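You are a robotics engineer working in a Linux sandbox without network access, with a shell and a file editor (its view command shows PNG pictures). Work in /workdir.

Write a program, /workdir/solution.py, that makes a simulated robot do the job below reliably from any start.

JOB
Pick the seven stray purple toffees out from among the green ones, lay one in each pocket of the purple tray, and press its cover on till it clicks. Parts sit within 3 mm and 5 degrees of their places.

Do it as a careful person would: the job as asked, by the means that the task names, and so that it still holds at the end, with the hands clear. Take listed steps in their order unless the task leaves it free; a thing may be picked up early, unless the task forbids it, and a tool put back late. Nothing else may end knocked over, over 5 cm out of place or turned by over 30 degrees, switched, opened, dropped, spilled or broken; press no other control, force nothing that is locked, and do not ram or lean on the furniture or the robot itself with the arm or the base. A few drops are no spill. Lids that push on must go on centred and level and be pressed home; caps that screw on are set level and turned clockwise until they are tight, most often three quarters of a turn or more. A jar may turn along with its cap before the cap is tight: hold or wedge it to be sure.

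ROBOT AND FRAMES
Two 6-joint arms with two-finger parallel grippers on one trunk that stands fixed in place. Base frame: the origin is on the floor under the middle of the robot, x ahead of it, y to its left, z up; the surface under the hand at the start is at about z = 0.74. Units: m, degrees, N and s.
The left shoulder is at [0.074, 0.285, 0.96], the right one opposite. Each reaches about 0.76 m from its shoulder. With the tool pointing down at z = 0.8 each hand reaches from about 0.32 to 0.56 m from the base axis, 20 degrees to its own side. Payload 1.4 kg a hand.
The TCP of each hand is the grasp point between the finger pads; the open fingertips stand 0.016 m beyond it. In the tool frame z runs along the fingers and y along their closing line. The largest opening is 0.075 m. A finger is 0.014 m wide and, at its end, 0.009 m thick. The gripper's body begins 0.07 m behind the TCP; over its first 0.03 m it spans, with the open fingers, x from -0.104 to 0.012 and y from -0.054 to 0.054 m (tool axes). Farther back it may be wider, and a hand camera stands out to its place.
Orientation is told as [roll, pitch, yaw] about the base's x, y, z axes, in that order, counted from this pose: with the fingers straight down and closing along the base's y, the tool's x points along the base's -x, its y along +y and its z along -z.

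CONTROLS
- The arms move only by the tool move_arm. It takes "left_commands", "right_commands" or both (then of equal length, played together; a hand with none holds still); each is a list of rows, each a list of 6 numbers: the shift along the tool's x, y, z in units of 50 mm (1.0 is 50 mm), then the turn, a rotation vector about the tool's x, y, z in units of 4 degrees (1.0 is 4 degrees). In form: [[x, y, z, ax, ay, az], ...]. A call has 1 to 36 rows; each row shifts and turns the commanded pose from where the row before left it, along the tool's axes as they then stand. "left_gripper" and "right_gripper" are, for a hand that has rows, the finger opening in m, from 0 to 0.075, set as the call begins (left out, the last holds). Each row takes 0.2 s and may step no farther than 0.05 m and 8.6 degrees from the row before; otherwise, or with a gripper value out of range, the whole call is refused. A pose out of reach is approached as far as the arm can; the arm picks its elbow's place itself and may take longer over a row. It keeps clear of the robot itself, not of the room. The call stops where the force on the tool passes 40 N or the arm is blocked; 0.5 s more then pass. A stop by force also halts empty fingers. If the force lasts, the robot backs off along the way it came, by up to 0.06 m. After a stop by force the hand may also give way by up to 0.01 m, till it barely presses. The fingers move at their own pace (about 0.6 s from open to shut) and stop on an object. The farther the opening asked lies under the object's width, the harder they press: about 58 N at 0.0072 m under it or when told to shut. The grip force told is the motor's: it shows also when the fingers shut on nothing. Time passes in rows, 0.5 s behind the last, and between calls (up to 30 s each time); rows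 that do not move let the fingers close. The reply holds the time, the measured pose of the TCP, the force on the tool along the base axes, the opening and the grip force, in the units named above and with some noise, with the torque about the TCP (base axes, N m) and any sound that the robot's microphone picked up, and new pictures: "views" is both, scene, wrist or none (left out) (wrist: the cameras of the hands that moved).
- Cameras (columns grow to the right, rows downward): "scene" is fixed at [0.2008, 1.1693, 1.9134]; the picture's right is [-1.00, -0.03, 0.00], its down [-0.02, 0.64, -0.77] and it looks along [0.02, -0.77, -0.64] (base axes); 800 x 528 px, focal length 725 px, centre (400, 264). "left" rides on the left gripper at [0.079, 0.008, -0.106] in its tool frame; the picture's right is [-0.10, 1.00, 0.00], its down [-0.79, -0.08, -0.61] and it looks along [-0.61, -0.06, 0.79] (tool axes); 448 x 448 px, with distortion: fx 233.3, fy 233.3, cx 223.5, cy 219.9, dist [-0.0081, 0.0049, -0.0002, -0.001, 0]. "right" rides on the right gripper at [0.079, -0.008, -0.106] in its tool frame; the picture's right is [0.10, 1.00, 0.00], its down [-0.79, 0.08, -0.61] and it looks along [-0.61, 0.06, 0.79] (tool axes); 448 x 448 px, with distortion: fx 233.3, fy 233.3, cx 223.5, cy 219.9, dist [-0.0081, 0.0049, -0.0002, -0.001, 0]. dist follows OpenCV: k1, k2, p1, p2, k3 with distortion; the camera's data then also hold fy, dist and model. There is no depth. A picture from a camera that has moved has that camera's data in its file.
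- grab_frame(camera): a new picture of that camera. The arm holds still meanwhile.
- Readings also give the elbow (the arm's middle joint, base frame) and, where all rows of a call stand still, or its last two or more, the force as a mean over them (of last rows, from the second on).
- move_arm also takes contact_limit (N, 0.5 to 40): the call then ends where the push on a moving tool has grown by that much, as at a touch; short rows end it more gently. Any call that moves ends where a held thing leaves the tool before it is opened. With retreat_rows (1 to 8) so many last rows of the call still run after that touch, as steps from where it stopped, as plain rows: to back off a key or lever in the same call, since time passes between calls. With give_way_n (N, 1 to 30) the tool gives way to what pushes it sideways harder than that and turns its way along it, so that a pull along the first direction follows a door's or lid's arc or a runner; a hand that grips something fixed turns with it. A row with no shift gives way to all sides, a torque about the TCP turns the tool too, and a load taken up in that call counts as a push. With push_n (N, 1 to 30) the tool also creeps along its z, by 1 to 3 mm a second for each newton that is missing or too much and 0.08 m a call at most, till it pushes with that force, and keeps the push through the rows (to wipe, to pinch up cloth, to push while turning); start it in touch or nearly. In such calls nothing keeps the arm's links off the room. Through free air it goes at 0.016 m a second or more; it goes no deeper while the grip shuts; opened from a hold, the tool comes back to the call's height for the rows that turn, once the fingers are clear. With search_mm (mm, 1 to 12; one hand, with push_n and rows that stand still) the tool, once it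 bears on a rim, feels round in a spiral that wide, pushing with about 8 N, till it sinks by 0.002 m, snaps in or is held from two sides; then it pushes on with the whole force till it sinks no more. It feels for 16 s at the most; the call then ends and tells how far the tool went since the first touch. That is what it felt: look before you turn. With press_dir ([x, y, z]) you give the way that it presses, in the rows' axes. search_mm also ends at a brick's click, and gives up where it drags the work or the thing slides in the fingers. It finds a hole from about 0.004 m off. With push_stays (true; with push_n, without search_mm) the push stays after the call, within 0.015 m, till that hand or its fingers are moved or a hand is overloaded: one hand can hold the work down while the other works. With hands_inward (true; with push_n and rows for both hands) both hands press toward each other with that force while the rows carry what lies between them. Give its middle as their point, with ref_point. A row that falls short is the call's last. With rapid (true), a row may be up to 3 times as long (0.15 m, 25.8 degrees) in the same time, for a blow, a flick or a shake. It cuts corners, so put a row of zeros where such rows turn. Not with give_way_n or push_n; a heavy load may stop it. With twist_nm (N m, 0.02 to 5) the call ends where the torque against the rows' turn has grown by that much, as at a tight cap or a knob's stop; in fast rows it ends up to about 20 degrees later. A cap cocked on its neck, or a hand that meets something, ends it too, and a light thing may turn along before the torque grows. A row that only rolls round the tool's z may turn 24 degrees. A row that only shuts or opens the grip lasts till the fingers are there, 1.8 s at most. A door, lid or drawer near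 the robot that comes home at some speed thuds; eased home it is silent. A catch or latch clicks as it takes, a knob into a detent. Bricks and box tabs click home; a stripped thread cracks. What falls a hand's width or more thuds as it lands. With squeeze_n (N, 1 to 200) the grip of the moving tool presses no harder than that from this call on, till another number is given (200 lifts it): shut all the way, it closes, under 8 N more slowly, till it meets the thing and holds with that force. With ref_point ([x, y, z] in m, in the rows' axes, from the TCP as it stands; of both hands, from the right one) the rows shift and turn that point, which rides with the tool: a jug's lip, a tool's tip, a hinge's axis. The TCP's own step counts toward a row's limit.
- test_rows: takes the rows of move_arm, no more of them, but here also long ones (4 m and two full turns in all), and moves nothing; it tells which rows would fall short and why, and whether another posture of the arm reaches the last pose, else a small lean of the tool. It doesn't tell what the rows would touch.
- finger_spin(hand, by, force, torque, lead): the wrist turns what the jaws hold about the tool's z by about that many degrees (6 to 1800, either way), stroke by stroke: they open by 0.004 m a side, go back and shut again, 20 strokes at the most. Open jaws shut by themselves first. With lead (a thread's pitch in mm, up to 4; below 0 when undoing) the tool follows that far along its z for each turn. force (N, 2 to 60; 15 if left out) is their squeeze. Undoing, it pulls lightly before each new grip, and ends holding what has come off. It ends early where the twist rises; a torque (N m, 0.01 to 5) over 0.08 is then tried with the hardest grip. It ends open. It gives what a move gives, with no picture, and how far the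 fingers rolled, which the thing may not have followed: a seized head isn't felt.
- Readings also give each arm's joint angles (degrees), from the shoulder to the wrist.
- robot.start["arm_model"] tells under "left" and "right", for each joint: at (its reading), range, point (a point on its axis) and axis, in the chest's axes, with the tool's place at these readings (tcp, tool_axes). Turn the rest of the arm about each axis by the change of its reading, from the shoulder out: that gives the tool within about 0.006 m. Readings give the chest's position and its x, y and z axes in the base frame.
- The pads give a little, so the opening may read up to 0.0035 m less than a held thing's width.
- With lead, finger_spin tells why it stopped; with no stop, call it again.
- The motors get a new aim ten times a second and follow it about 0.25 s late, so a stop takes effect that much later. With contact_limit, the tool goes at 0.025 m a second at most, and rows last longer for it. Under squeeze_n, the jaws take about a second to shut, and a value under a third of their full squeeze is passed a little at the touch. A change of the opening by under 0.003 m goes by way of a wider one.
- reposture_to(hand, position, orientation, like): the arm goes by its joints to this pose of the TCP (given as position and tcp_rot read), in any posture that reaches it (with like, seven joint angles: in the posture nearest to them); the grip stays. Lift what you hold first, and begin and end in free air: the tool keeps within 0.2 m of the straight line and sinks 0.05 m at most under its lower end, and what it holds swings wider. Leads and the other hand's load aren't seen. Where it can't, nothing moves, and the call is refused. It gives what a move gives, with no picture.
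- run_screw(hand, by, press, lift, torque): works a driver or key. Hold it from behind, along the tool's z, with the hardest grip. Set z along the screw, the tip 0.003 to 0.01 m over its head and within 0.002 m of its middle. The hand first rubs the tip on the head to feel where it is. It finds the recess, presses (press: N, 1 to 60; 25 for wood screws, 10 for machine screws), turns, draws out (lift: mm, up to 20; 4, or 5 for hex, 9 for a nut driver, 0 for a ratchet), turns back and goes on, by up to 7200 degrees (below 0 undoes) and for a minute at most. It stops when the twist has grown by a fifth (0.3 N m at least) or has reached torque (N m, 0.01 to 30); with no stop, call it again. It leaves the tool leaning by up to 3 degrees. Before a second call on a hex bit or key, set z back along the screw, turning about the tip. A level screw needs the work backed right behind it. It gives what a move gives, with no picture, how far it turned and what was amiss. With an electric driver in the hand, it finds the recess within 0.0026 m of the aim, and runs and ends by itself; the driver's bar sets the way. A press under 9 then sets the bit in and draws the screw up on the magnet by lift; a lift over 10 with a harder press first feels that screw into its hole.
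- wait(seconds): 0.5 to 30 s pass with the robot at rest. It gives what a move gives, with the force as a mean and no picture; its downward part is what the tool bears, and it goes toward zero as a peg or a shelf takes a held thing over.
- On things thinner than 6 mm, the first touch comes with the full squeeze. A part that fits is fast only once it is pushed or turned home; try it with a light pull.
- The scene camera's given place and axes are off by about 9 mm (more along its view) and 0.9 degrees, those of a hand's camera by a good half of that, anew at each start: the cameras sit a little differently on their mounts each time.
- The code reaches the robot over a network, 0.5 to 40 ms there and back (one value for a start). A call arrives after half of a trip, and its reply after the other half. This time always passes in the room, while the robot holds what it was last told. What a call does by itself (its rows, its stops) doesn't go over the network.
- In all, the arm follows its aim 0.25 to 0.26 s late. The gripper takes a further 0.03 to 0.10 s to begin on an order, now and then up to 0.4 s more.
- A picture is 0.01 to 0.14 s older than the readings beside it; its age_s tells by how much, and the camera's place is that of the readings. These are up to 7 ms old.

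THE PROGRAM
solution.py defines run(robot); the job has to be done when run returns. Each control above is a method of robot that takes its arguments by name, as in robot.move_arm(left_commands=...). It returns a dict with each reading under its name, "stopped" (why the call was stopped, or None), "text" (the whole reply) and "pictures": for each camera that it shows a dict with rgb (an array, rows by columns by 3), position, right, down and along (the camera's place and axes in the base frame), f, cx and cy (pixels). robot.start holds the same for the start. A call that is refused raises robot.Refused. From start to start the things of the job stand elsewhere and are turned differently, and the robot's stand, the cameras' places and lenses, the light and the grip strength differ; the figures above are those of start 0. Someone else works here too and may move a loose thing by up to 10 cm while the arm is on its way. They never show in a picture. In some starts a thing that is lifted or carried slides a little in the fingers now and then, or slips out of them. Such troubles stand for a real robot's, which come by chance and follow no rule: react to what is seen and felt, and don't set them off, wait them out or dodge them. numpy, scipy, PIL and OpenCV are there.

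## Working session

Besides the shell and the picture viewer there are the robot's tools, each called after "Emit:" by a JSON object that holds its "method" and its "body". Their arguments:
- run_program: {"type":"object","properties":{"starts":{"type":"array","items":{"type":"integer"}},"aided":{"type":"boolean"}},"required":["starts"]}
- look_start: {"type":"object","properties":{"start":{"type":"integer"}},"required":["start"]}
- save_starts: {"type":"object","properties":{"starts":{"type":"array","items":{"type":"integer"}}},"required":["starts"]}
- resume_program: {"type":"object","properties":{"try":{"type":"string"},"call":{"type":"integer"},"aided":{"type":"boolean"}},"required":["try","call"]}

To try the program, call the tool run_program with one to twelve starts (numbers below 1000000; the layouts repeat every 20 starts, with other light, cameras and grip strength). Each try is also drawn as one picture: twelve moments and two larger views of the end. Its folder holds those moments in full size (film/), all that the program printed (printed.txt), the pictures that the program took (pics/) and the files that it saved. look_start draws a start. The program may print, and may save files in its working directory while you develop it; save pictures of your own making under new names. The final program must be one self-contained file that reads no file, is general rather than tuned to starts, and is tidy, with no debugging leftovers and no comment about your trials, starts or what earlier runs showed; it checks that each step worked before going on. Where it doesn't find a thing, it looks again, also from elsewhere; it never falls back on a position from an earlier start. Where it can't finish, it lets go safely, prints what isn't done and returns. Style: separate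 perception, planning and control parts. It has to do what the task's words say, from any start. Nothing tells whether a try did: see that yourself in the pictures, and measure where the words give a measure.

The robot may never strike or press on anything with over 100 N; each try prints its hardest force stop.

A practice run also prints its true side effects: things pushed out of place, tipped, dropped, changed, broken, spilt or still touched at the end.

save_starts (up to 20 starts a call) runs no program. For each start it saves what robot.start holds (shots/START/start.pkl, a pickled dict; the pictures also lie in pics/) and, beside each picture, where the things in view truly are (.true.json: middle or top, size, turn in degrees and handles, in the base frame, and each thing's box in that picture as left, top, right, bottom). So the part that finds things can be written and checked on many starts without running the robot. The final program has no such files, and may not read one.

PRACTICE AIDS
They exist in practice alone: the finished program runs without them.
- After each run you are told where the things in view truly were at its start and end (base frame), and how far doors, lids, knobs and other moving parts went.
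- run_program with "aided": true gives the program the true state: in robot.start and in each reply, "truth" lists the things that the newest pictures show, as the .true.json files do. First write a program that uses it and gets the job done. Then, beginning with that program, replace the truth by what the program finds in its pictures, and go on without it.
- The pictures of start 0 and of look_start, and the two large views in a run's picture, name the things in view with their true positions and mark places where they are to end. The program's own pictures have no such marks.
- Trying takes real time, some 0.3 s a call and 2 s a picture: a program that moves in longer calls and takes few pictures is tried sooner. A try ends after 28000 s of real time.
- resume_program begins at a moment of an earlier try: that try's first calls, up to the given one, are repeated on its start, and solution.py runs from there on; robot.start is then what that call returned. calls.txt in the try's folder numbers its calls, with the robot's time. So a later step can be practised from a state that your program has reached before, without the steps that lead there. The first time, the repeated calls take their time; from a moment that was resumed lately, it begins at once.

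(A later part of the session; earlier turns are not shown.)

View /workdir/tmp/sc0.png

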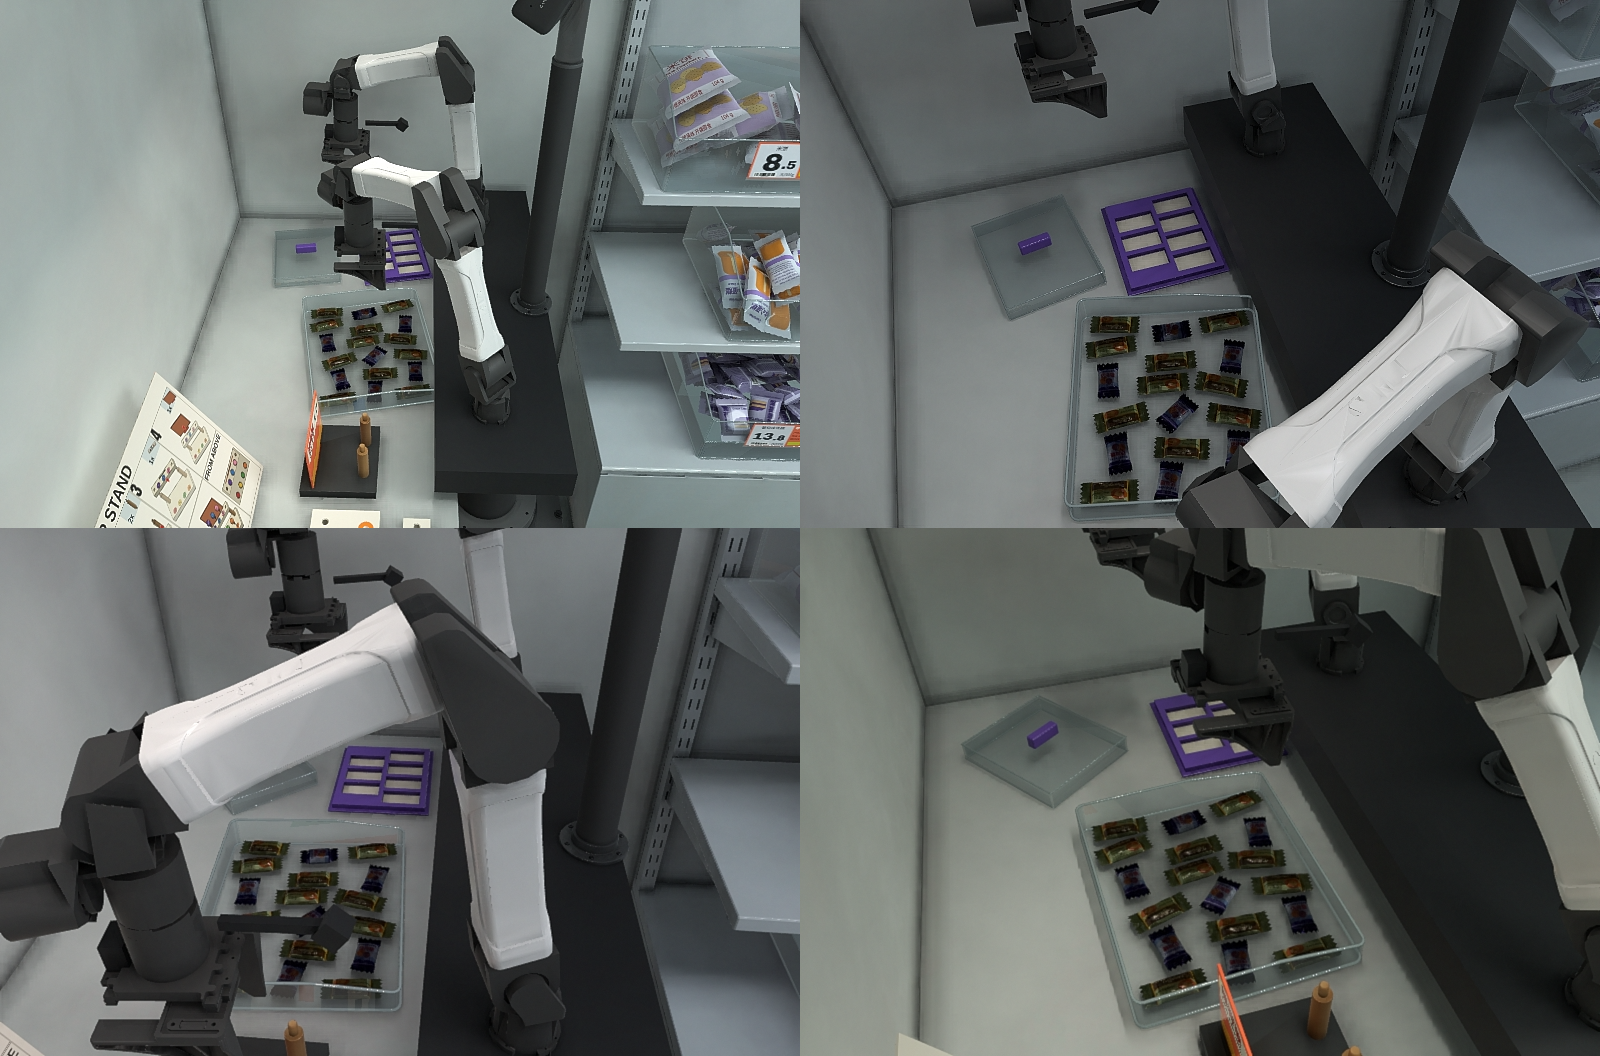

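View /workdir/tmp/sc1.png

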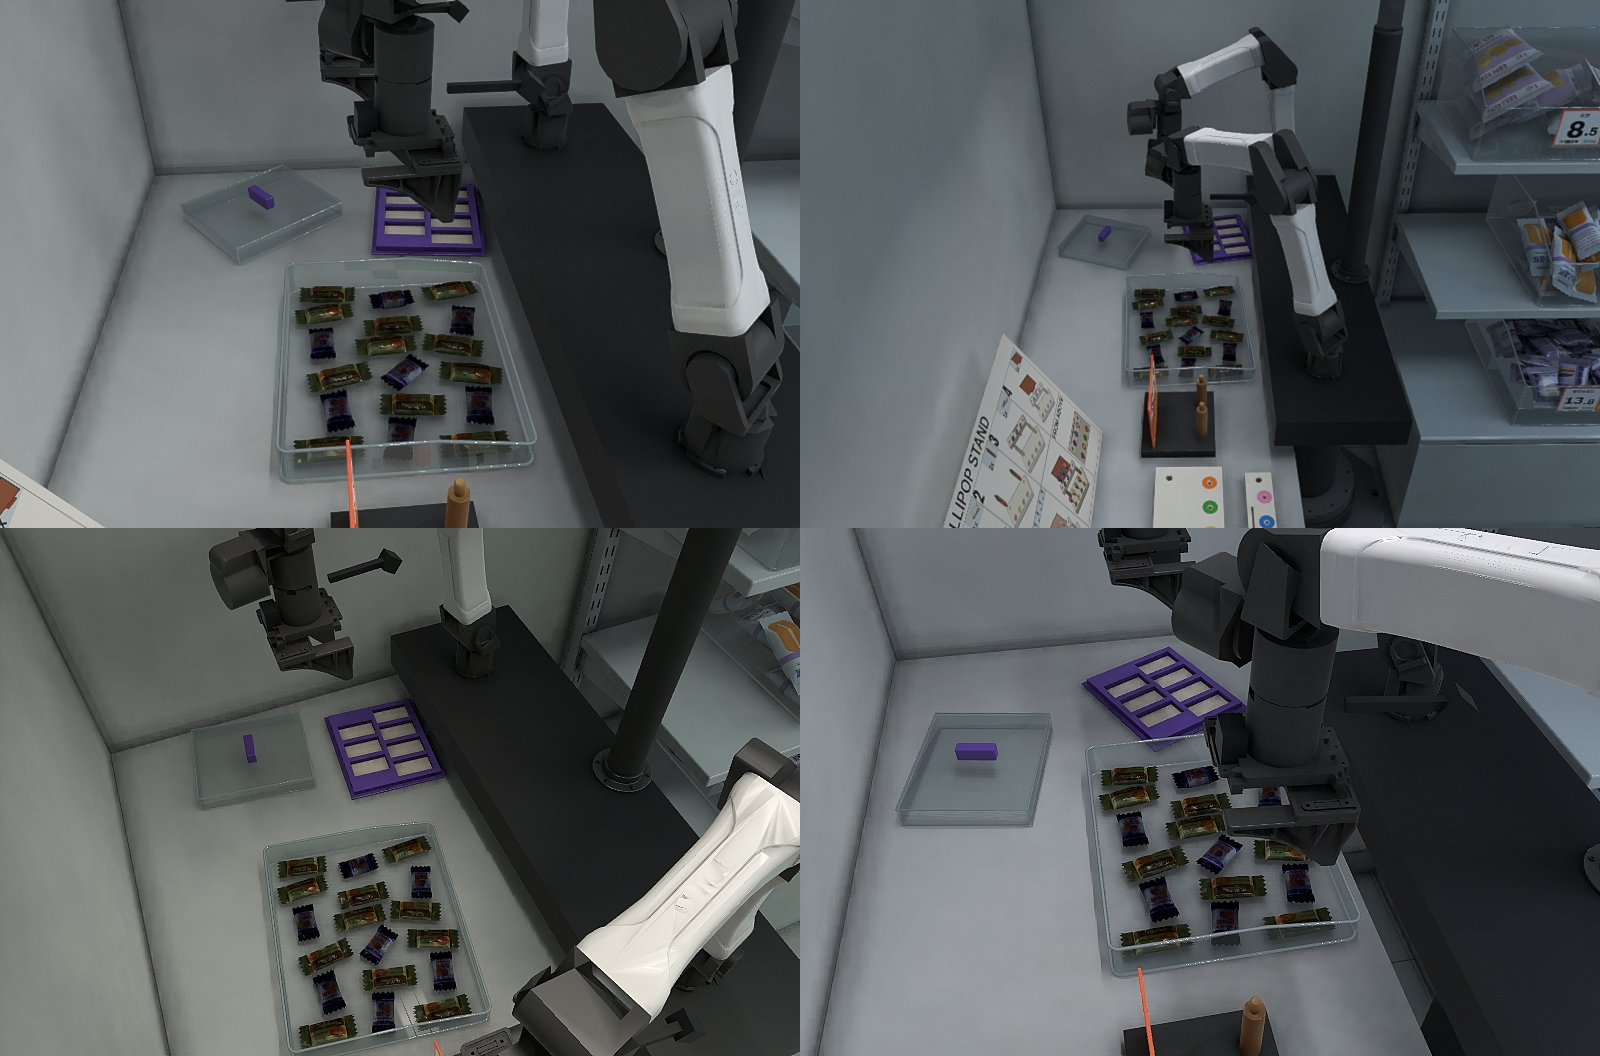

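View /workdir/tmp/sc2.png

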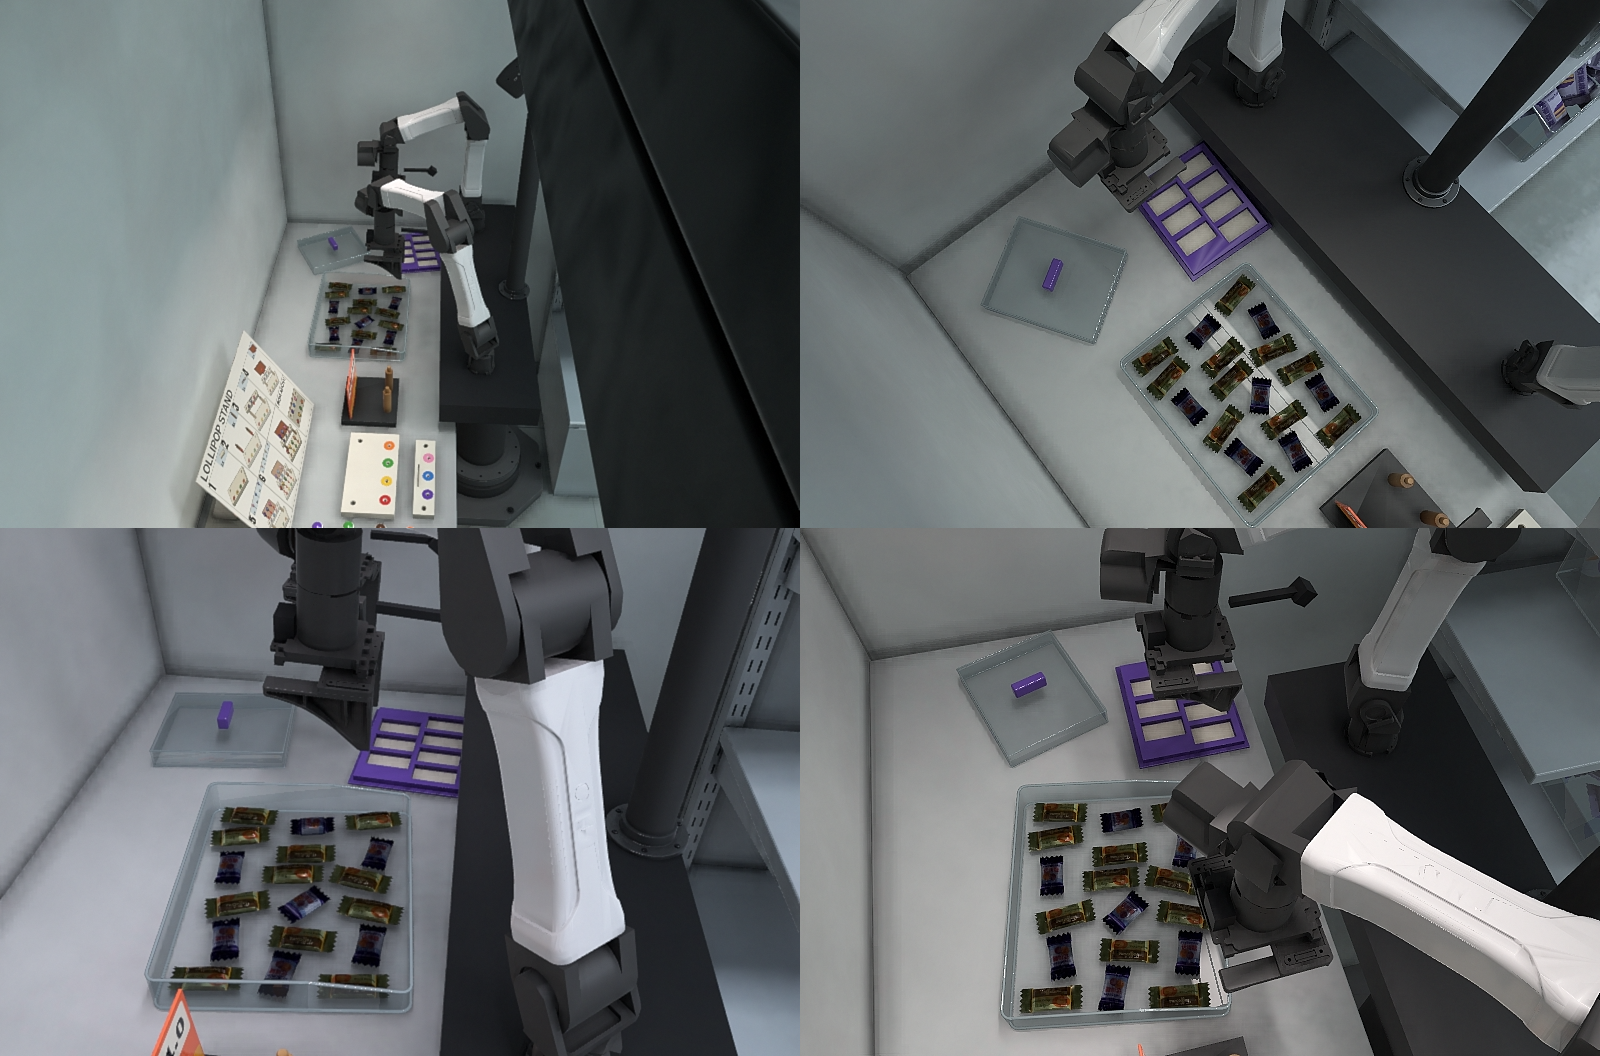

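```bash
cd /workdir; python3 -c "
import json,pickle,cv2,numpy as np
ims=[cv2.imread(f'shots/{s}/pics/000_right.png') for s in range(20)]
cv2.imwrite(f'tmp/r0.png',np.vstack([np.hstack(ims[0:4]),np.hstack(ims[4:8]),np.hstack(ims[8:12])]))
ims=[cv2.imread(f'shots/{s}/pics/000_left.png') for s in range(20)]
cv2.imwrite(f'tmp/l0.png',np.vstack([np.hstack(ims[0:4]),np.hstack(ims[4:8]),np.hstack(ims[8:12])]))
for s in range(20):
    T={}
    for c in ['scene','left','right']:
        for t in json.load(open(f'shots/{s}/pics/000_{c}.true.json'))['things']:
            T[(t['name'],tuple(t['centre']))]=t
    print(s,[(t['centre'][0],t['centre'][1],int(t['yaw'])) for t in T.values() if t['name']=='purple toffee'])
"
```

```text
0 [(0.201, 0.111, -176), (0.226, -0.034, 180), (0.285, 0.169, 1), (0.29, 0.069, 146), (0.323, -0.065, -71), (0.36, 0.139, 21), (0.398, 0.032, -165)]
1 [(0.249, 0.159, 159), (0.212, 0.017, 155), (0.35, 0.177, -24), (0.314, 0.084, 121), (0.287, -0.052, -96), (0.405, 0.118, -4), (0.396, 0.005, 170)]
2 [(0.244, 0.125, 176), (0.25, -0.022, 172), (0.335, 0.171, -7), (0.327, 0.072, 138), (0.341, -0.066, -79), (0.405, 0.131, 13), (0.429, 0.02, -173)]
3 [(0.252, 0.051, 175), (0.255, -0.096, 171), (0.344, 0.096, -8), (0.334, -0.004, 137), (0.346, -0.141, -80), (0.413, 0.055, 12), (0.435, -0.057, -174)]
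4 [(0.236, 0.135, 172), (0.23, -0.012, 168), (0.331, 0.174, -11), (0.315, 0.075, 134), (0.318, -0.063, -83), (0.397, 0.129, 9), (0.413, 0.016, -177)]
5 [(0.231, 0.143, 176), (0.235, -0.004, 172), (0.322, 0.189, -7), (0.313, 0.09, 138), (0.326, -0.048, -79), (0.392, 0.149, 13), (0.415, 0.037, -173)]
6 [(0.318, 0.151, 163), (0.289, 0.007, 159), (0.417, 0.176, -20), (0.386, 0.08, 125), (0.368, -0.057, -92), (0.476, 0.12, 0), (0.473, 0.006, 174)]
7 [(0.24, -0.134, 172), (0.235, -0.281, 168), (0.334, -0.094, -11), (0.319, -0.193, 134), (0.322, -0.331, -83), (0.401, -0.139, 9), (0.417, -0.252, -177)]
8 [(0.303, 0.105, 172), (0.297, -0.041, 168), (0.397, 0.145, -11), (0.382, 0.046, 134), (0.385, -0.092, -83), (0.464, 0.099, 9), (0.479, -0.014, -177)]
9 [(0.287, 0.138, 172), (0.283, -0.009, 168), (0.381, 0.178, -11), (0.366, 0.079, 134), (0.371, -0.059, -83), (0.448, 0.133, 9), (0.465, 0.02, -177)]
10 [(0.248, 0.109, 178), (0.259, -0.037, 174), (0.338, 0.159, -5), (0.333, 0.059, 140), (0.351, -0.078, -77), (0.409, 0.121, 15), (0.437, 0.01, -171)]
11 [(0.356, -0.102, 162), (0.325, -0.246, 158), (0.455, -0.079, -21), (0.423, -0.173, 124), (0.403, -0.31, -93), (0.514, -0.135, -1), (0.51, -0.249, 173)]
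12 [(0.233, 0.146, 170), (0.224, 0.0, 166), (0.328, 0.184, -13), (0.31, 0.085, 132), (0.31, -0.053, -85), (0.394, 0.137, 7), (0.407, 0.023, -179)]
13 [(0.188, 0.124, 177), (0.195, -0.023, 173), (0.278, 0.172, -6), (0.272, 0.072, 139), (0.287, -0.065, -78), (0.349, 0.133, 14), (0.374, 0.021, -172)]
14 [(0.241, 0.098, 172), (0.235, -0.049, 168), (0.336, 0.137, -11), (0.32, 0.038, 134), (0.323, -0.1, -83), (0.402, 0.091, 9), (0.417, -0.022, -177)]
15 [(0.254, 0.125, 176), (0.258, -0.022, 172), (0.345, 0.171, -7), (0.336, 0.072, 138), (0.349, -0.066, -79), (0.415, 0.131, 13), (0.438, 0.019, -173)]
16 [(0.217, 0.1, 175), (0.22, -0.047, 171), (0.309, 0.145, -8), (0.299, 0.045, 137), (0.31, -0.092, -80), (0.378, 0.103, 12), (0.4, -0.009, -174)]
17 [(0.205, 0.114, 175), (0.208, -0.033, 171), (0.296, 0.159, -8), (0.287, 0.059, 137), (0.298, -0.079, -80), (0.366, 0.117, 12), (0.388, 0.006, -174)]
18 [(0.284, 0.156, 169), (0.272, 0.009, 165), (0.379, 0.191, -14), (0.36, 0.093, 131), (0.357, -0.045, -86), (0.444, 0.143, 6), (0.455, 0.03, -180)]
19 [(0.313, 0.119, 174), (0.312, -0.028, 170), (0.406, 0.162, -9), (0.394, 0.062, 136), (0.402, -0.075, -81), (0.474, 0.119, 11), (0.493, 0.006, -175)]
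```

View /workdir/tmp/r0.png

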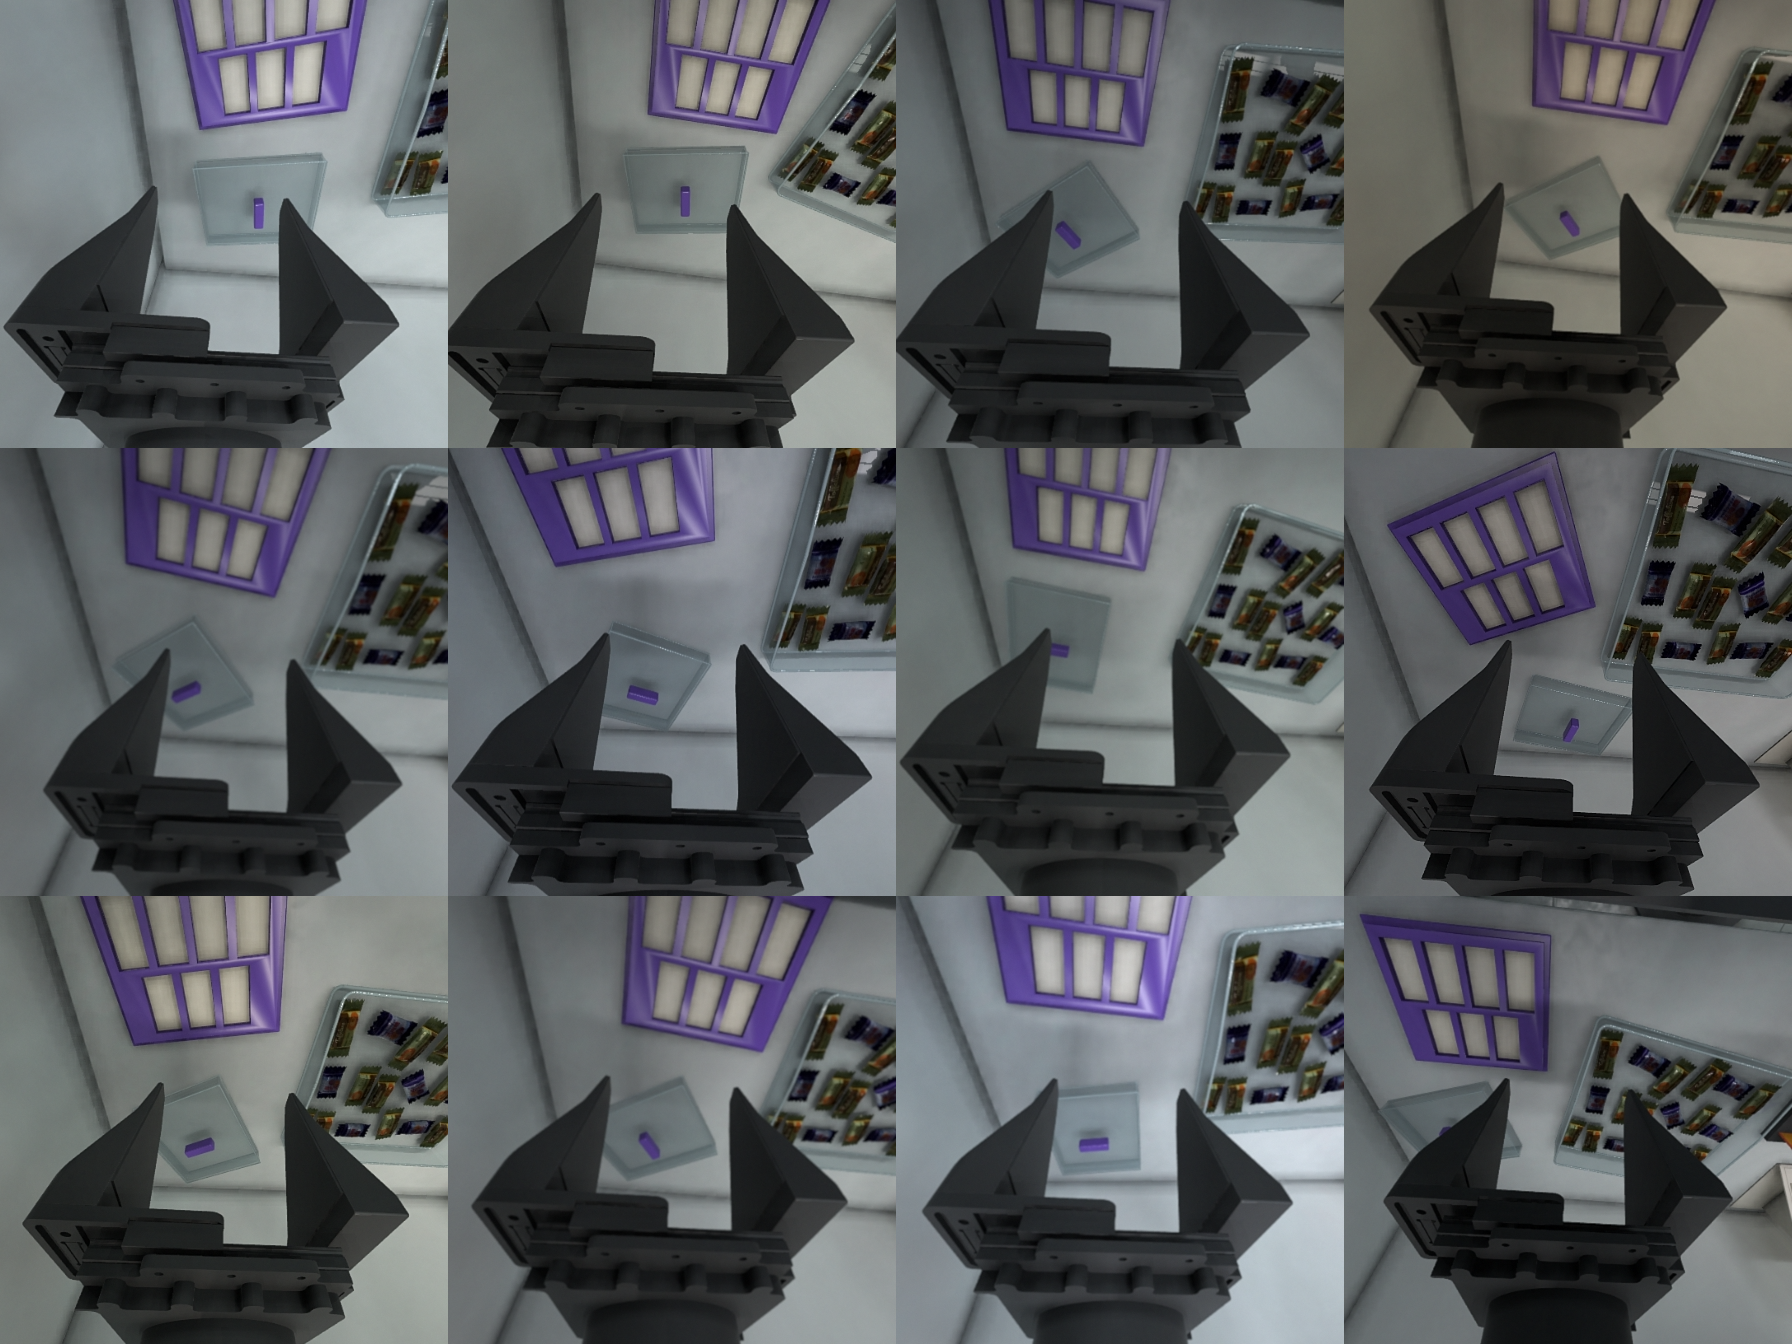

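```bash
cd /workdir; mkdir -p dev; cat > dev/kin.py <<'EOF'
import numpy as np, json, pickle
from scipy.spatial.transform import Rotation as Rot
R0=np.diag([-1.,1,-1])
def rotv(v): return Rot.from_rotvec(v).as_matrix()
def rpy(a): return Rot.from_euler('xyz',a,degrees=True).as_matrix()@R0
def T_of(R,p):
    T=np.eye(4);T[:3,:3]=R;T[:3,3]=p;return T
def inv(T):
    return T_of(T[:3,:3].T,-T[:3,:3].T@T[:3,3])
class Arm:
    def __init__(s,start,hand):
        m=start['arm_model'][hand]; k=[0,1,3,4,5,6]
        s.at=np.radians(np.array(m['at'])[k]); s.rng=np.radians(np.array(m['range'])[k])
        c=np.array(start['chest position'])
        s.pt=np.array(m['point'])[k]+c; s.ax=np.array(m['axis'])[k]; s.ax/=np.linalg.norm(s.ax,axis=1)[:,None]
        R=np.array(m['tool_axes']).T; u,_,v=np.linalg.svd(R)
        s.T0=T_of(u@v,np.array(m['tcp'])+c)
    def fk(s,q,jac=False):
        T=np.eye(4);P=[];A=[]
        for i in range(6):
            P.append(T[:3,:3]@s.pt[i]+T[:3,3]);A.append(T[:3,:3]@s.ax[i])
            R=rotv(s.ax[i]*(q[i]-s.at[i])); T=T@T_of(R,s.pt[i]-R@s.pt[i])
        T=T@s.T0
        if not jac: return T
        P=np.array(P);A=np.array(A)
        return T,np.vstack([np.cross(A,T[:3,3]-P).T,A.T]),P,A
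    def ik(s,G,q=None):
        q=s.at.copy() if q is None else q.copy()
        for it in range(60):
            T,J,_,_=s.fk(q,True)
            e=np.r_[G[:3,3]-T[:3,3],0.2*Rot.from_matrix(G[:3,:3]@T[:3,:3].T).as_rotvec()]
            J=J.copy();J[3:]*=0.2
            if np.linalg.norm(e)<1e-4: break
            d=np.linalg.solve(J.T@J+1e-5*np.eye(6),J.T@e); d*=min(1,0.4/np.abs(d).max())
            q=np.clip(q+d,s.rng[:,0],s.rng[:,1])
        return q,np.linalg.norm(e)
def tool_R(yaw,lean=0):
    return rotv([0,0,np.radians(yaw)])@rotv([0,-np.radians(lean),0])@R0
def truth(s):
    T={}
    for c in ['scene','left','right']:
        for t in json.load(open(f'/workdir/shots/{s}/pics/000_{c}.true.json'))['things']:
            T[(t['name'],tuple(t['centre']))]=t
    return list(T.values())
EOF
cat > dev/reach.py <<'EOF'
from kin import *
for s in range(20):
    d=pickle.load(open(f'/workdir/shots/{s}/start.pkl','rb')); A=Arm(d,'right')
    out=[]
    for t in truth(s):
        if t['name'] not in('purple toffee','tray cover'): continue
        best=None
        p=np.array(t['centre']); p[2]=0.765 if 'toffee' in t['name'] else 0.79
        for lean in [0,5,-5,10,-10,15,-15,20,-20,25,-25,30,-30,35,-35]:
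            for f in (90,-90):
                yaw=(t['yaw']+f+180)%360-180
                az=np.degrees(np.arctan2(p[1]+.3,p[0]-.06))
                q0=np.radians([az,60,60,60,90,np.clip((az-yaw+180)%360-180,-110,110)])
                q,e=A.ik(T_of(tool_R(yaw,lean),p),q0)
                if e<2e-4 and q[2]>np.radians(20): best=(lean,int(yaw),int(np.degrees(q[5])));break
            if best:break
        out.append(best)
    print(s,out,d['pictures']['right']['f'],d['pictures']['right']['dist'][:2])
EOF
cd dev; python3 reach.py
```

```text
0 [(0, 94, -20), (0, 90, -28), (10, 91, -25), (0, 56, 1), (0, 19, 20), (10, 111, -53), (0, -75, 114), (0, 8, -3)] 233.3 [-0.0081  0.0049]
1 [(5, 69, -1), (0, 65, 0), (20, 66, -7), (0, 31, 23), (0, -6, 47), (15, 86, -34), (0, 80, -34), (0, 11, -4)] 233.3 [-0.0081  0.0049]
2 [(0, 86, -17), (0, 82, -23), (15, 83, -22), (0, 48, 5), (0, 11, 25), (20, 103, -51), (0, 97, -51), (0, 39, -35)] 233.3 [-0.0081  0.0049]
3 [(0, 85, -21), (0, 81, -30), (0, 82, -25), (0, 47, 0), (0, 10, 16), (0, 102, -52), (0, -84, 111), (0, 38, -41)] 233.3 [-0.0081  0.0049]
4 [(0, 82, -12), (0, 78, -16), (15, 79, -18), (0, 44, 10), (0, 7, 31), (15, 99, -46), (0, 93, -47), (0, -53, 48)] 233.3 [-0.0081  0.0049]
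5 [(0, 86, -15), (0, 82, -20), (20, 83, -20), (0, 48, 8), (0, 11, 29), (20, 103, -48), (0, 97, -49), (0, 70, -61)] 233.3 [-0.0081  0.0049]
6 [(10, 73, -12), (0, 69, -14), (30, 70, -15), (5, 35, 13), (0, -2, 36), (30, 90, -43), (5, 84, -45), (0, -98, 86)] 233.3 [-0.0081  0.0049]
7 [(0, 82, -33), (0, -102, 93), (0, 79, -37), (0, 44, -18), (0, 7, -11), (0, 99, -67), (0, -87, 87), (20, -10, 0)] 233.3 [-0.0081  0.0049]
8 [(0, 82, -21), (0, 78, -27), (20, 79, -25), (0, 44, 2), (0, 7, 23), (25, 99, -54), (0, -87, 116), (0, 118, -111)] 233.3 [-0.0081  0.0049]
9 [(5, 82, -18), (0, 78, -22), (25, 79, -22), (0, 44, 6), (0, 7, 27), (30, 99, -50), (5, 93, -52), (0, 32, -27)] 233.3 [-0.0081  0.0049]
10 [(0, 88, -20), (0, 84, -27), (15, 85, -25), (0, 50, 2), (0, 13, 21), (20, 105, -54), (0, -81, 115), (0, 96, -88)] 233.3 [-0.0081  0.0049]
11 [(0, 72, -34), (0, -112, 115), (0, 69, -36), (0, 34, -13), (0, -3, 1), (0, 89, -64), (0, -97, 97), (5, 18, -46)] 233.3 [-0.0081  0.0049]
12 [(0, 80, -10), (0, 76, -12), (20, 77, -15), (0, 42, 13), (0, 5, 35), (20, 97, -43), (0, 91, -44), (0, -93, 91)] 233.3 [-0.0081  0.0049]
13 [(0, 87, -12), (0, 83, -16), (10, 84, -18), (0, 49, 10), (0, 12, 30), (10, 104, -46), (0, 98, -48), (0, 48, -41)] 233.3 [-0.0081  0.0049]
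14 [(0, 82, -14), (0, 78, -20), (10, 79, -20), (0, 44, 7), (0, 7, 26), (10, 99, -48), (0, 93, -50), (0, -50, 46)] 233.3 [-0.0081  0.0049]
15 [(0, 86, -18), (0, 82, -24), (15, 83, -23), (0, 48, 4), (0, 11, 25), (25, 103, -52), (0, 97, -52), (0, -64, 64)] 233.3 [-0.0081  0.0049]
16 [(0, 85, -14), (0, 81, -20), (5, 82, -20), (0, 47, 7), (0, 10, 26), (5, 102, -47), (0, 96, -51), (0, -8, 5)] 233.3 [-0.0081  0.0049]
17 [(0, 85, -12), (0, 81, -17), (10, 82, -18), (0, 47, 9), (0, 10, 29), (5, 102, -45), (0, 96, -48), (0, -24, 21)] 233.3 [-0.0081  0.0049]
18 [(5, 79, -14), (0, 75, -17), (25, 76, -18), (5, 41, 10), (0, 4, 33), (30, 96, -46), (5, 90, -47), (0, 78, -67)] 233.3 [-0.0081  0.0049]
19 [(0, 84, -23), (0, 80, -29), (25, 81, -26), (5, 46, 1), (0, 9, 22), (-20, -79, 117), (0, -85, 115), (0, -113, 110)] 233.3 [-0.0081  0.0049]
```

```bash
cd /workdir; cat > dev/base.py <<'EOF'
import numpy as np, pickle, os, sys, time
from scipy.spatial.transform import Rotation as Rot
R0=np.diag([-1.,1,-1])
def rotv(v): return Rot.from_rotvec(v).as_matrix()
def rpy(a): return Rot.from_euler('xyz',a,degrees=True).as_matrix()@R0
def T_of(R,p):
    T=np.eye(4);T[:3,:3]=R;T[:3,3]=p;return T
def inv(T): return T_of(T[:3,:3].T,-T[:3,:3].T@T[:3,3])
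def tool_R(yaw,lean=0): return rotv([0,0,np.radians(yaw)])@rotv([0,-np.radians(lean),0])@R0
class Dev:
    def __init__(s,robot):
        s.r=robot; s.last=robot.start; s.log=[('start',{},robot.start,None)]
        s.cmd={h:s.pose(h) for h in('left','right')}
    def pose(s,h): return T_of(rpy(s.last[h+'_tcp_rot']),s.last[h+'_position'])
    def call(s,name,**k):
        r=getattr(s.r,name)(**k); s.log.append((name,k,r,{h:v.copy() for h,v in s.cmd.items()}))
        if 'left_position' in r: s.last=r
        return r
    def go(s,h,G,step=0.04,rstep=7,rest=0,grip=None,**k):
        C=s.cmd[h]; rv=Rot.from_matrix(C[:3,:3].T@G[:3,:3]).as_rotvec(); d=G[:3,3]-C[:3,3]
        n=int(max(1,np.ceil(np.linalg.norm(d)/step),np.ceil(np.degrees(np.linalg.norm(rv))/rstep)))
        rows=[];R=C[:3,:3]
        for i in range(n):
            rows.append([float(x) for x in np.r_[R.T@d/n/0.05,np.degrees(rv)/n/4]]); R=R@rotv(rv/n)
        rows+=[[0.]*6]*rest
        s.cmd[h]=G.copy()
        if grip is not None: k[h+'_gripper']=grip
        r=s.call('move_arm',**{h+'_commands':rows},**k)
        M=s.pose(h)
        print(h,'t',r['time'],'cmd',G[:3,3].round(3),'err mm',((M[:3,3]-G[:3,3])*1e3).round(1),'deg',np.degrees(Rot.from_matrix(M[:3,:3]@G[:3,:3].T).as_rotvec()).round(1),'F',r[h+'_force'],'w',r[h+'_width'],r['stopped'] or '')
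        return r
    def save(s): pickle.dump(s.log,open('log.pkl','wb'))
EOF
cat > dev/e1.py <<'EOF'
def run(robot):
    print(os.getcwd(),os.path.exists('/workdir/dev/base.py'))
    D=Dev(robot)
    tr={t['name']:t for t in robot.start['truth']}
    D.go('left',T_of(R0,[0.28,0.40,0.98]))
    c=np.array(tr['tasting tray']['centre'])
    for dx,dy,z,yaw,lean in [(0,0,.16,0,-20),(0,0,.12,0,0),(0,0,.08,0,0),(0.04,0,.05,0,0),(-.04,0,.05,12,0),(0.04,0.04,.05,12,0),(0,0,.10,60,0),(0,0,.10,90,0),(0,0,.10,-60,0),(0,0,.1,0,25)]:
        r=D.go('right',T_of(tool_R(yaw,lean),c+[dx,dy,z]),views='wrist')
    print(r['text'])
    c=np.array(tr['tray cover']['centre'])
    for dx,dy,z,yaw,lean in [(0,0,.16,0,0),(0,0,.10,8,0),(0,0,.06,8,0)]:
        D.go('right',T_of(tool_R(yaw,lean),c+[dx,dy,z]),views='wrist')
    D.go('right',T_of(tool_R(45,0),[.35,-.15,.92]),views='wrist')
    D.go('right',T_of(tool_R(60,0),[.3,.05,.90]),views='wrist')
    for z in (.85,.82,.80):
        D.go('right',T_of(tool_R(56,0),[.29,.069,z]),views='wrist',grip=0.05)
    D.go('right',T_of(tool_R(56,0),[.29,.069,z]),views='both',grip=0.03,rest=3)
    D.go('right',T_of(tool_R(56,0),[.29,.069,z]),views='wrist',grip=0.0,rest=3)
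    D.save()
EOF
cat dev/base.py dev/e1.py > solution.py
```

```text
(no output)
```

Emit:
{"method": "run_program", "body": {"starts": [0], "aided": true}}

```text
start 0: the program ran to its end; ended at 33 s after 21 calls; force stops 0; side effects: none; picture: runs/002_start0/film.png
truly, at the start (base frame, m): tasting tray middle [0.266, -0.291, 0.747], turned -78.0 degrees; purple toffee middle [0.201, 0.111, 0.752], turned -176.0 degrees; purple toffee middle [0.226, -0.034, 0.752], turned 180.0 degrees; purple toffee middle [0.285, 0.169, 0.752], turned 1.0 degrees; purple toffee middle [0.29, 0.069, 0.752], turned 146.0 degrees; purple toffee middle [0.323, -0.065, 0.752], turned -71.0 degrees; purple toffee middle [0.36, 0.139, 0.752], turned 21.0 degrees; purple toffee middle [0.398, 0.032, 0.752], turned -165.0 degrees; tray cover middle [0.484, -0.272, 0.765], turned -82.0 degrees; green toffee middle [0.236, 0.015, 0.752], turned -94.0 degrees; green toffee middle [0.319, 0.025, 0.752], turned 105.0 degrees; green toffee middle [0.315, -0.012, 0.752], turned -75.0 degrees; low sweet bin middle [0.303, 0.051, 0.765], turned -78.0 degrees; green toffee middle [0.212, 0.061, 0.752], turned 89.0 degrees; green toffee middle [0.276, 0.119, 0.752], turned -84.0 degrees; green toffee middle [0.367, 0.086, 0.752], turned -65.0 degrees
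truly, at the end (base frame, m): tasting tray middle [0.266, -0.291, 0.747], turned -78.0 degrees; purple toffee middle [0.201, 0.111, 0.752], turned -176.0 degrees; purple toffee middle [0.226, -0.034, 0.752], turned 180.0 degrees; purple toffee middle [0.285, 0.169, 0.752], turned 1.0 degrees; purple toffee middle [0.29, 0.069, 0.752], turned 146.0 degrees; purple toffee middle [0.323, -0.065, 0.752], turned -71.0 degrees; purple toffee middle [0.36, 0.139, 0.752], turned 21.0 degrees; purple toffee middle [0.398, 0.032, 0.752], turned -165.0 degrees; tray cover middle [0.484, -0.272, 0.765], turned -82.0 degrees; low sweet bin middle [0.303, 0.051, 0.765], turned -78.0 degrees; green toffee middle [0.276, 0.119, 0.752], turned -84.0 degrees; green toffee middle [0.319, 0.025, 0.752], turned 105.0 degrees; green toffee middle [0.212, 0.061, 0.752], turned 89.0 degrees; green toffee middle [0.367, 0.086, 0.752], turned -65.0 degrees; green toffee middle [0.236, 0.015, 0.752], turned -94.0 degrees; green toffee middle [0.315, -0.012, 0.752], turned -75.0 degrees
291  0.797] err mm [1.  0.2 0.7] deg [-0.   0.1 -0.4] F [4.3, 0.0, -0.2] w 0.0752 
right t 8.9 cmd [ 0.306 -0.251  0.797] err mm [0.2 0.5 1.1] deg [ 0.2 -0.5 -0.1] F [-2.4, -1.6, 0.1] w 0.0752 
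right t 10.9 cmd [ 0.266 -0.291  0.847] err mm [ 3.1  0.3 -0.7] deg [-0.1 -0.2 -0.4] F [2.2, 0.7, -0.7] w 0.0752 
right t 12.4 cmd [ 0.266 -0.291  0.847] err mm [ 1.4  0.1 -0.1] deg [-0.  -0.3 -0.4] F [0.9, 0.2, -0.4] w 0.0752 
right t 17.4 cmd [ 0.266 -0.291  0.847] err mm [ 0.3  0.3 -0.6] deg [-0.1  0.3  0.2] F [2.4, -0.8, 0.1] w 0.0752 
right t 19.9 cmd [ 0.266 -0.291  0.847] err mm [ 0.6 -0.6 -0.5] deg [-0.3  0.  -0.1] F [3.4, 0.1, 0.2] w 0.0752 
time: 19.9
left_position: [0.2805, 0.4021, 0.9797]
left_tcp_rot: [0.8, -0.4, 0.1]
left_force: [-1.6, 0.5, 0.0]
left_ft_torque: [0.04, -0.01, -0.01]
left_width: 0.0752
left_grasp_force: 0.1
left_joint angles: [-20.8, 1.9, 0.0, 102.7, 74.8, 90.6, -20.7]
left_elbow: [0.0887, 0.3095, 1.2243]
right_position: [0.2666, -0.2916, 0.8465]
right_tcp_rot: [-0.3, -25.0, 0.0]
right_force: [3.4, 0.1, 0.2]
right_ft_torque: [-0.02, 0.06, -0.08]
right_width: 0.0752
right_grasp_force: 0.0
right_joint angles: [3.1, -21.0, 0.0, 154.1, 21.9, 91.6, 2.8]
right_elbow: [-0.0157, -0.3045, 1.2073]
right joints allow a turn about the tool's z of: [100.0, -100.0]
chest position: [0.0001, 0.0, 0.9599]
chest axes: [[1.0, 0.0, 0.0], [0.0, 1.0, 0.0], [0.0, 0.0, 1.0]]
right t 21.9 cmd [ 0.484 -0.272  0.925] err mm [-0.2 -1.2  2.7] deg [ 0.1 -0.2 -0.2] F [-8.4, -0.8, -2.2] w 0.0752 
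right t 22.9 cmd [ 0.484 -0.272  0.865] err mm [ 1.2 -0.3  4.4] deg [-0.  -0.4 -0.5] F [-0.5, -0.4, 0.6] w 0.0752 
right t 23.9 cmd [ 0.484 -0.272  0.825] err mm [ 0.8 -0.2  4. ] deg [-0.1 -0.3 -0.3] F [6.6, -0.2, 0.1] w 0.0752 
right t 25.6 cmd [ 0.35 -0.15  0.92] err mm [ 2.9  1.7 -2. ] deg [-0.1 -0.2 -0.2] F [2.8, 0.5, 0.5] w 0.0752 
right t 27.4 cmd [0.3  0.05 0.9 ] err mm [0.  1.5 0.4] deg [ 0.2 -0.2 -0.1] F [-3.5, -5.4, -2.2] w 0.0752 
right t 28.3 cmd [0.29  0.069 0.85 ] err mm [0.8 0.6 2.7] deg [ 0.1 -0.3 -0. ] F [-3.5, -6.2, -0.2] w 0.0499 
right t 29.1 cmd [0.29  0.069 0.82 ] err mm [ 1.4 -0.3  1.9] deg [ 0.1 -0.3 -0.1] F [-0.1, -0.7, 2.8] w 0.0499 
right t 29.9 cmd [0.29  0.069 0.8  ] err mm [2.3 0.2 2.5] deg [ 0.1 -0.3 -0.2] F [3.3, 7.1, -0.6] w 0.0499 
right t 31.5 cmd [0.29  0.069 0.8  ] err mm [0.5 0.6 1.3] deg [ 0.  -0.1 -0. ] F [0.4, 1.1, 0.5] w 0.0299 
right t 33.1 cmd [0.29  0.069 0.8  ] err mm [0.7 0.5 1.3] deg [ 0.  -0.1 -0.1] F [0.7, 0.6, -0.4] w 0.0002
```

```bash
cd /workdir; ls runs/002_start0 runs/002_start0/pics | head -80 | tr '\n' ' '; head -8 runs/002_start0/printed.txt; cat > dev/mont.py <<'EOF'
import sys,cv2,numpy as np
def mont(ims,cols,out,scale=1):
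    ims=[cv2.resize(i,None,fx=scale,fy=scale,interpolation=cv2.INTER_CUBIC if scale>1 else cv2.INTER_AREA) for i in ims]
    h=max(i.shape[0] for i in ims);w=max(i.shape[1] for i in ims)
    rows=(len(ims)+cols-1)//cols
    M=np.zeros((rows*h,cols*w,3),np.uint8)
    for k,i in enumerate(ims): M[k//cols*h:k//cols*h+i.shape[0],k%cols*w:k%cols*w+i.shape[1]]=i
    cv2.imwrite(out,M)
if __name__=='__main__':
    mont([cv2.imread(f) for f in sys.argv[4:]],int(sys.argv[2]),sys.argv[1],float(sys.argv[3]))
EOF
python3 dev/mont.py tmp/a.png 4 1 $(ls runs/002_start0/pics/*right.png | head -12);  python3 dev/mont.py tmp/b.png 4 1 $(ls runs/002_start0/pics/*right.png | tail -8)
```

```text
runs/002_start0: calls.txt film film.png log.pkl pics printed.txt solution.py  runs/002_start0/pics: 000_left.json 000_left.png 000_right.json 000_right.png 000_scene.json 000_scene.png 002_right.json 002_right.png 003_right.json 003_right.png 004_right.json 004_right.png 006_right.json 006_right.png 007_right.json 007_right.png 008_right.json 008_right.png 009_right.json 009_right.png 010_right.json 010_right.png 012_right.json 012_right.png 013_right.json 013_right.png 015_right.json 015_right.png 016_right.json 016_right.png 017_right.json 017_right.png 018_right.json 018_right.png 020_right.json 020_right.png 021_right.json 021_right.png 022_right.json 022_right.png 023_right.json 023_right.png 024_right.json 024_right.png 024_scene.json 024_scene.png 025_right.json 025_right.png /workdir/runs/002_start0 True
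left t 2.6 cmd [0.28 0.4  0.98] err mm [ 0.2  2.3 -0.6] deg [ 0.8 -0.3  0.1] F [-2.2, -1.0, -0.7] w 0.0752 
right t 3.8 cmd [ 0.266 -0.291  0.907] err mm [ 0.2 -0.6  1.8] deg [0.1 0.  0.1] F [-0.4, -0.7, 1.2] w 0.0752 
right t 4.9 cmd [ 0.266 -0.291  0.867] err mm [0.6 0.5 0.8] deg [ 0.2  0.3 -0. ] F [2.7, 0.4, 0.1] w 0.0752 
right t 5.9 cmd [ 0.266 -0.291  0.827] err mm [1.2 1.  1.8] deg [ 0.2 -0.2  0.1] F [-0.6, -0.3, 2.3] w 0.0752 
right t 6.8 cmd [ 0.306 -0.291  0.797] err mm [-2.2  1.   1.3] deg [ 0.2  0.2 -0. ] F [-1.6, -0.2, 0.9] w 0.0752 
right t 7.8 cmd [ 0.226 -0.291  0.797] err mm [1.  0.2 0.7] deg [-0.   0.1 -0.4] F [4.3, 0.0, -0.2] w 0.0752 
right t 8.9 cmd [ 0.306 -0.251  0.797] err mm [0.2 0.5 1.1] deg [ 0.2 -0.5 -0.1] F [-2.4, -1.6, 0.1] w 0.0752 
```

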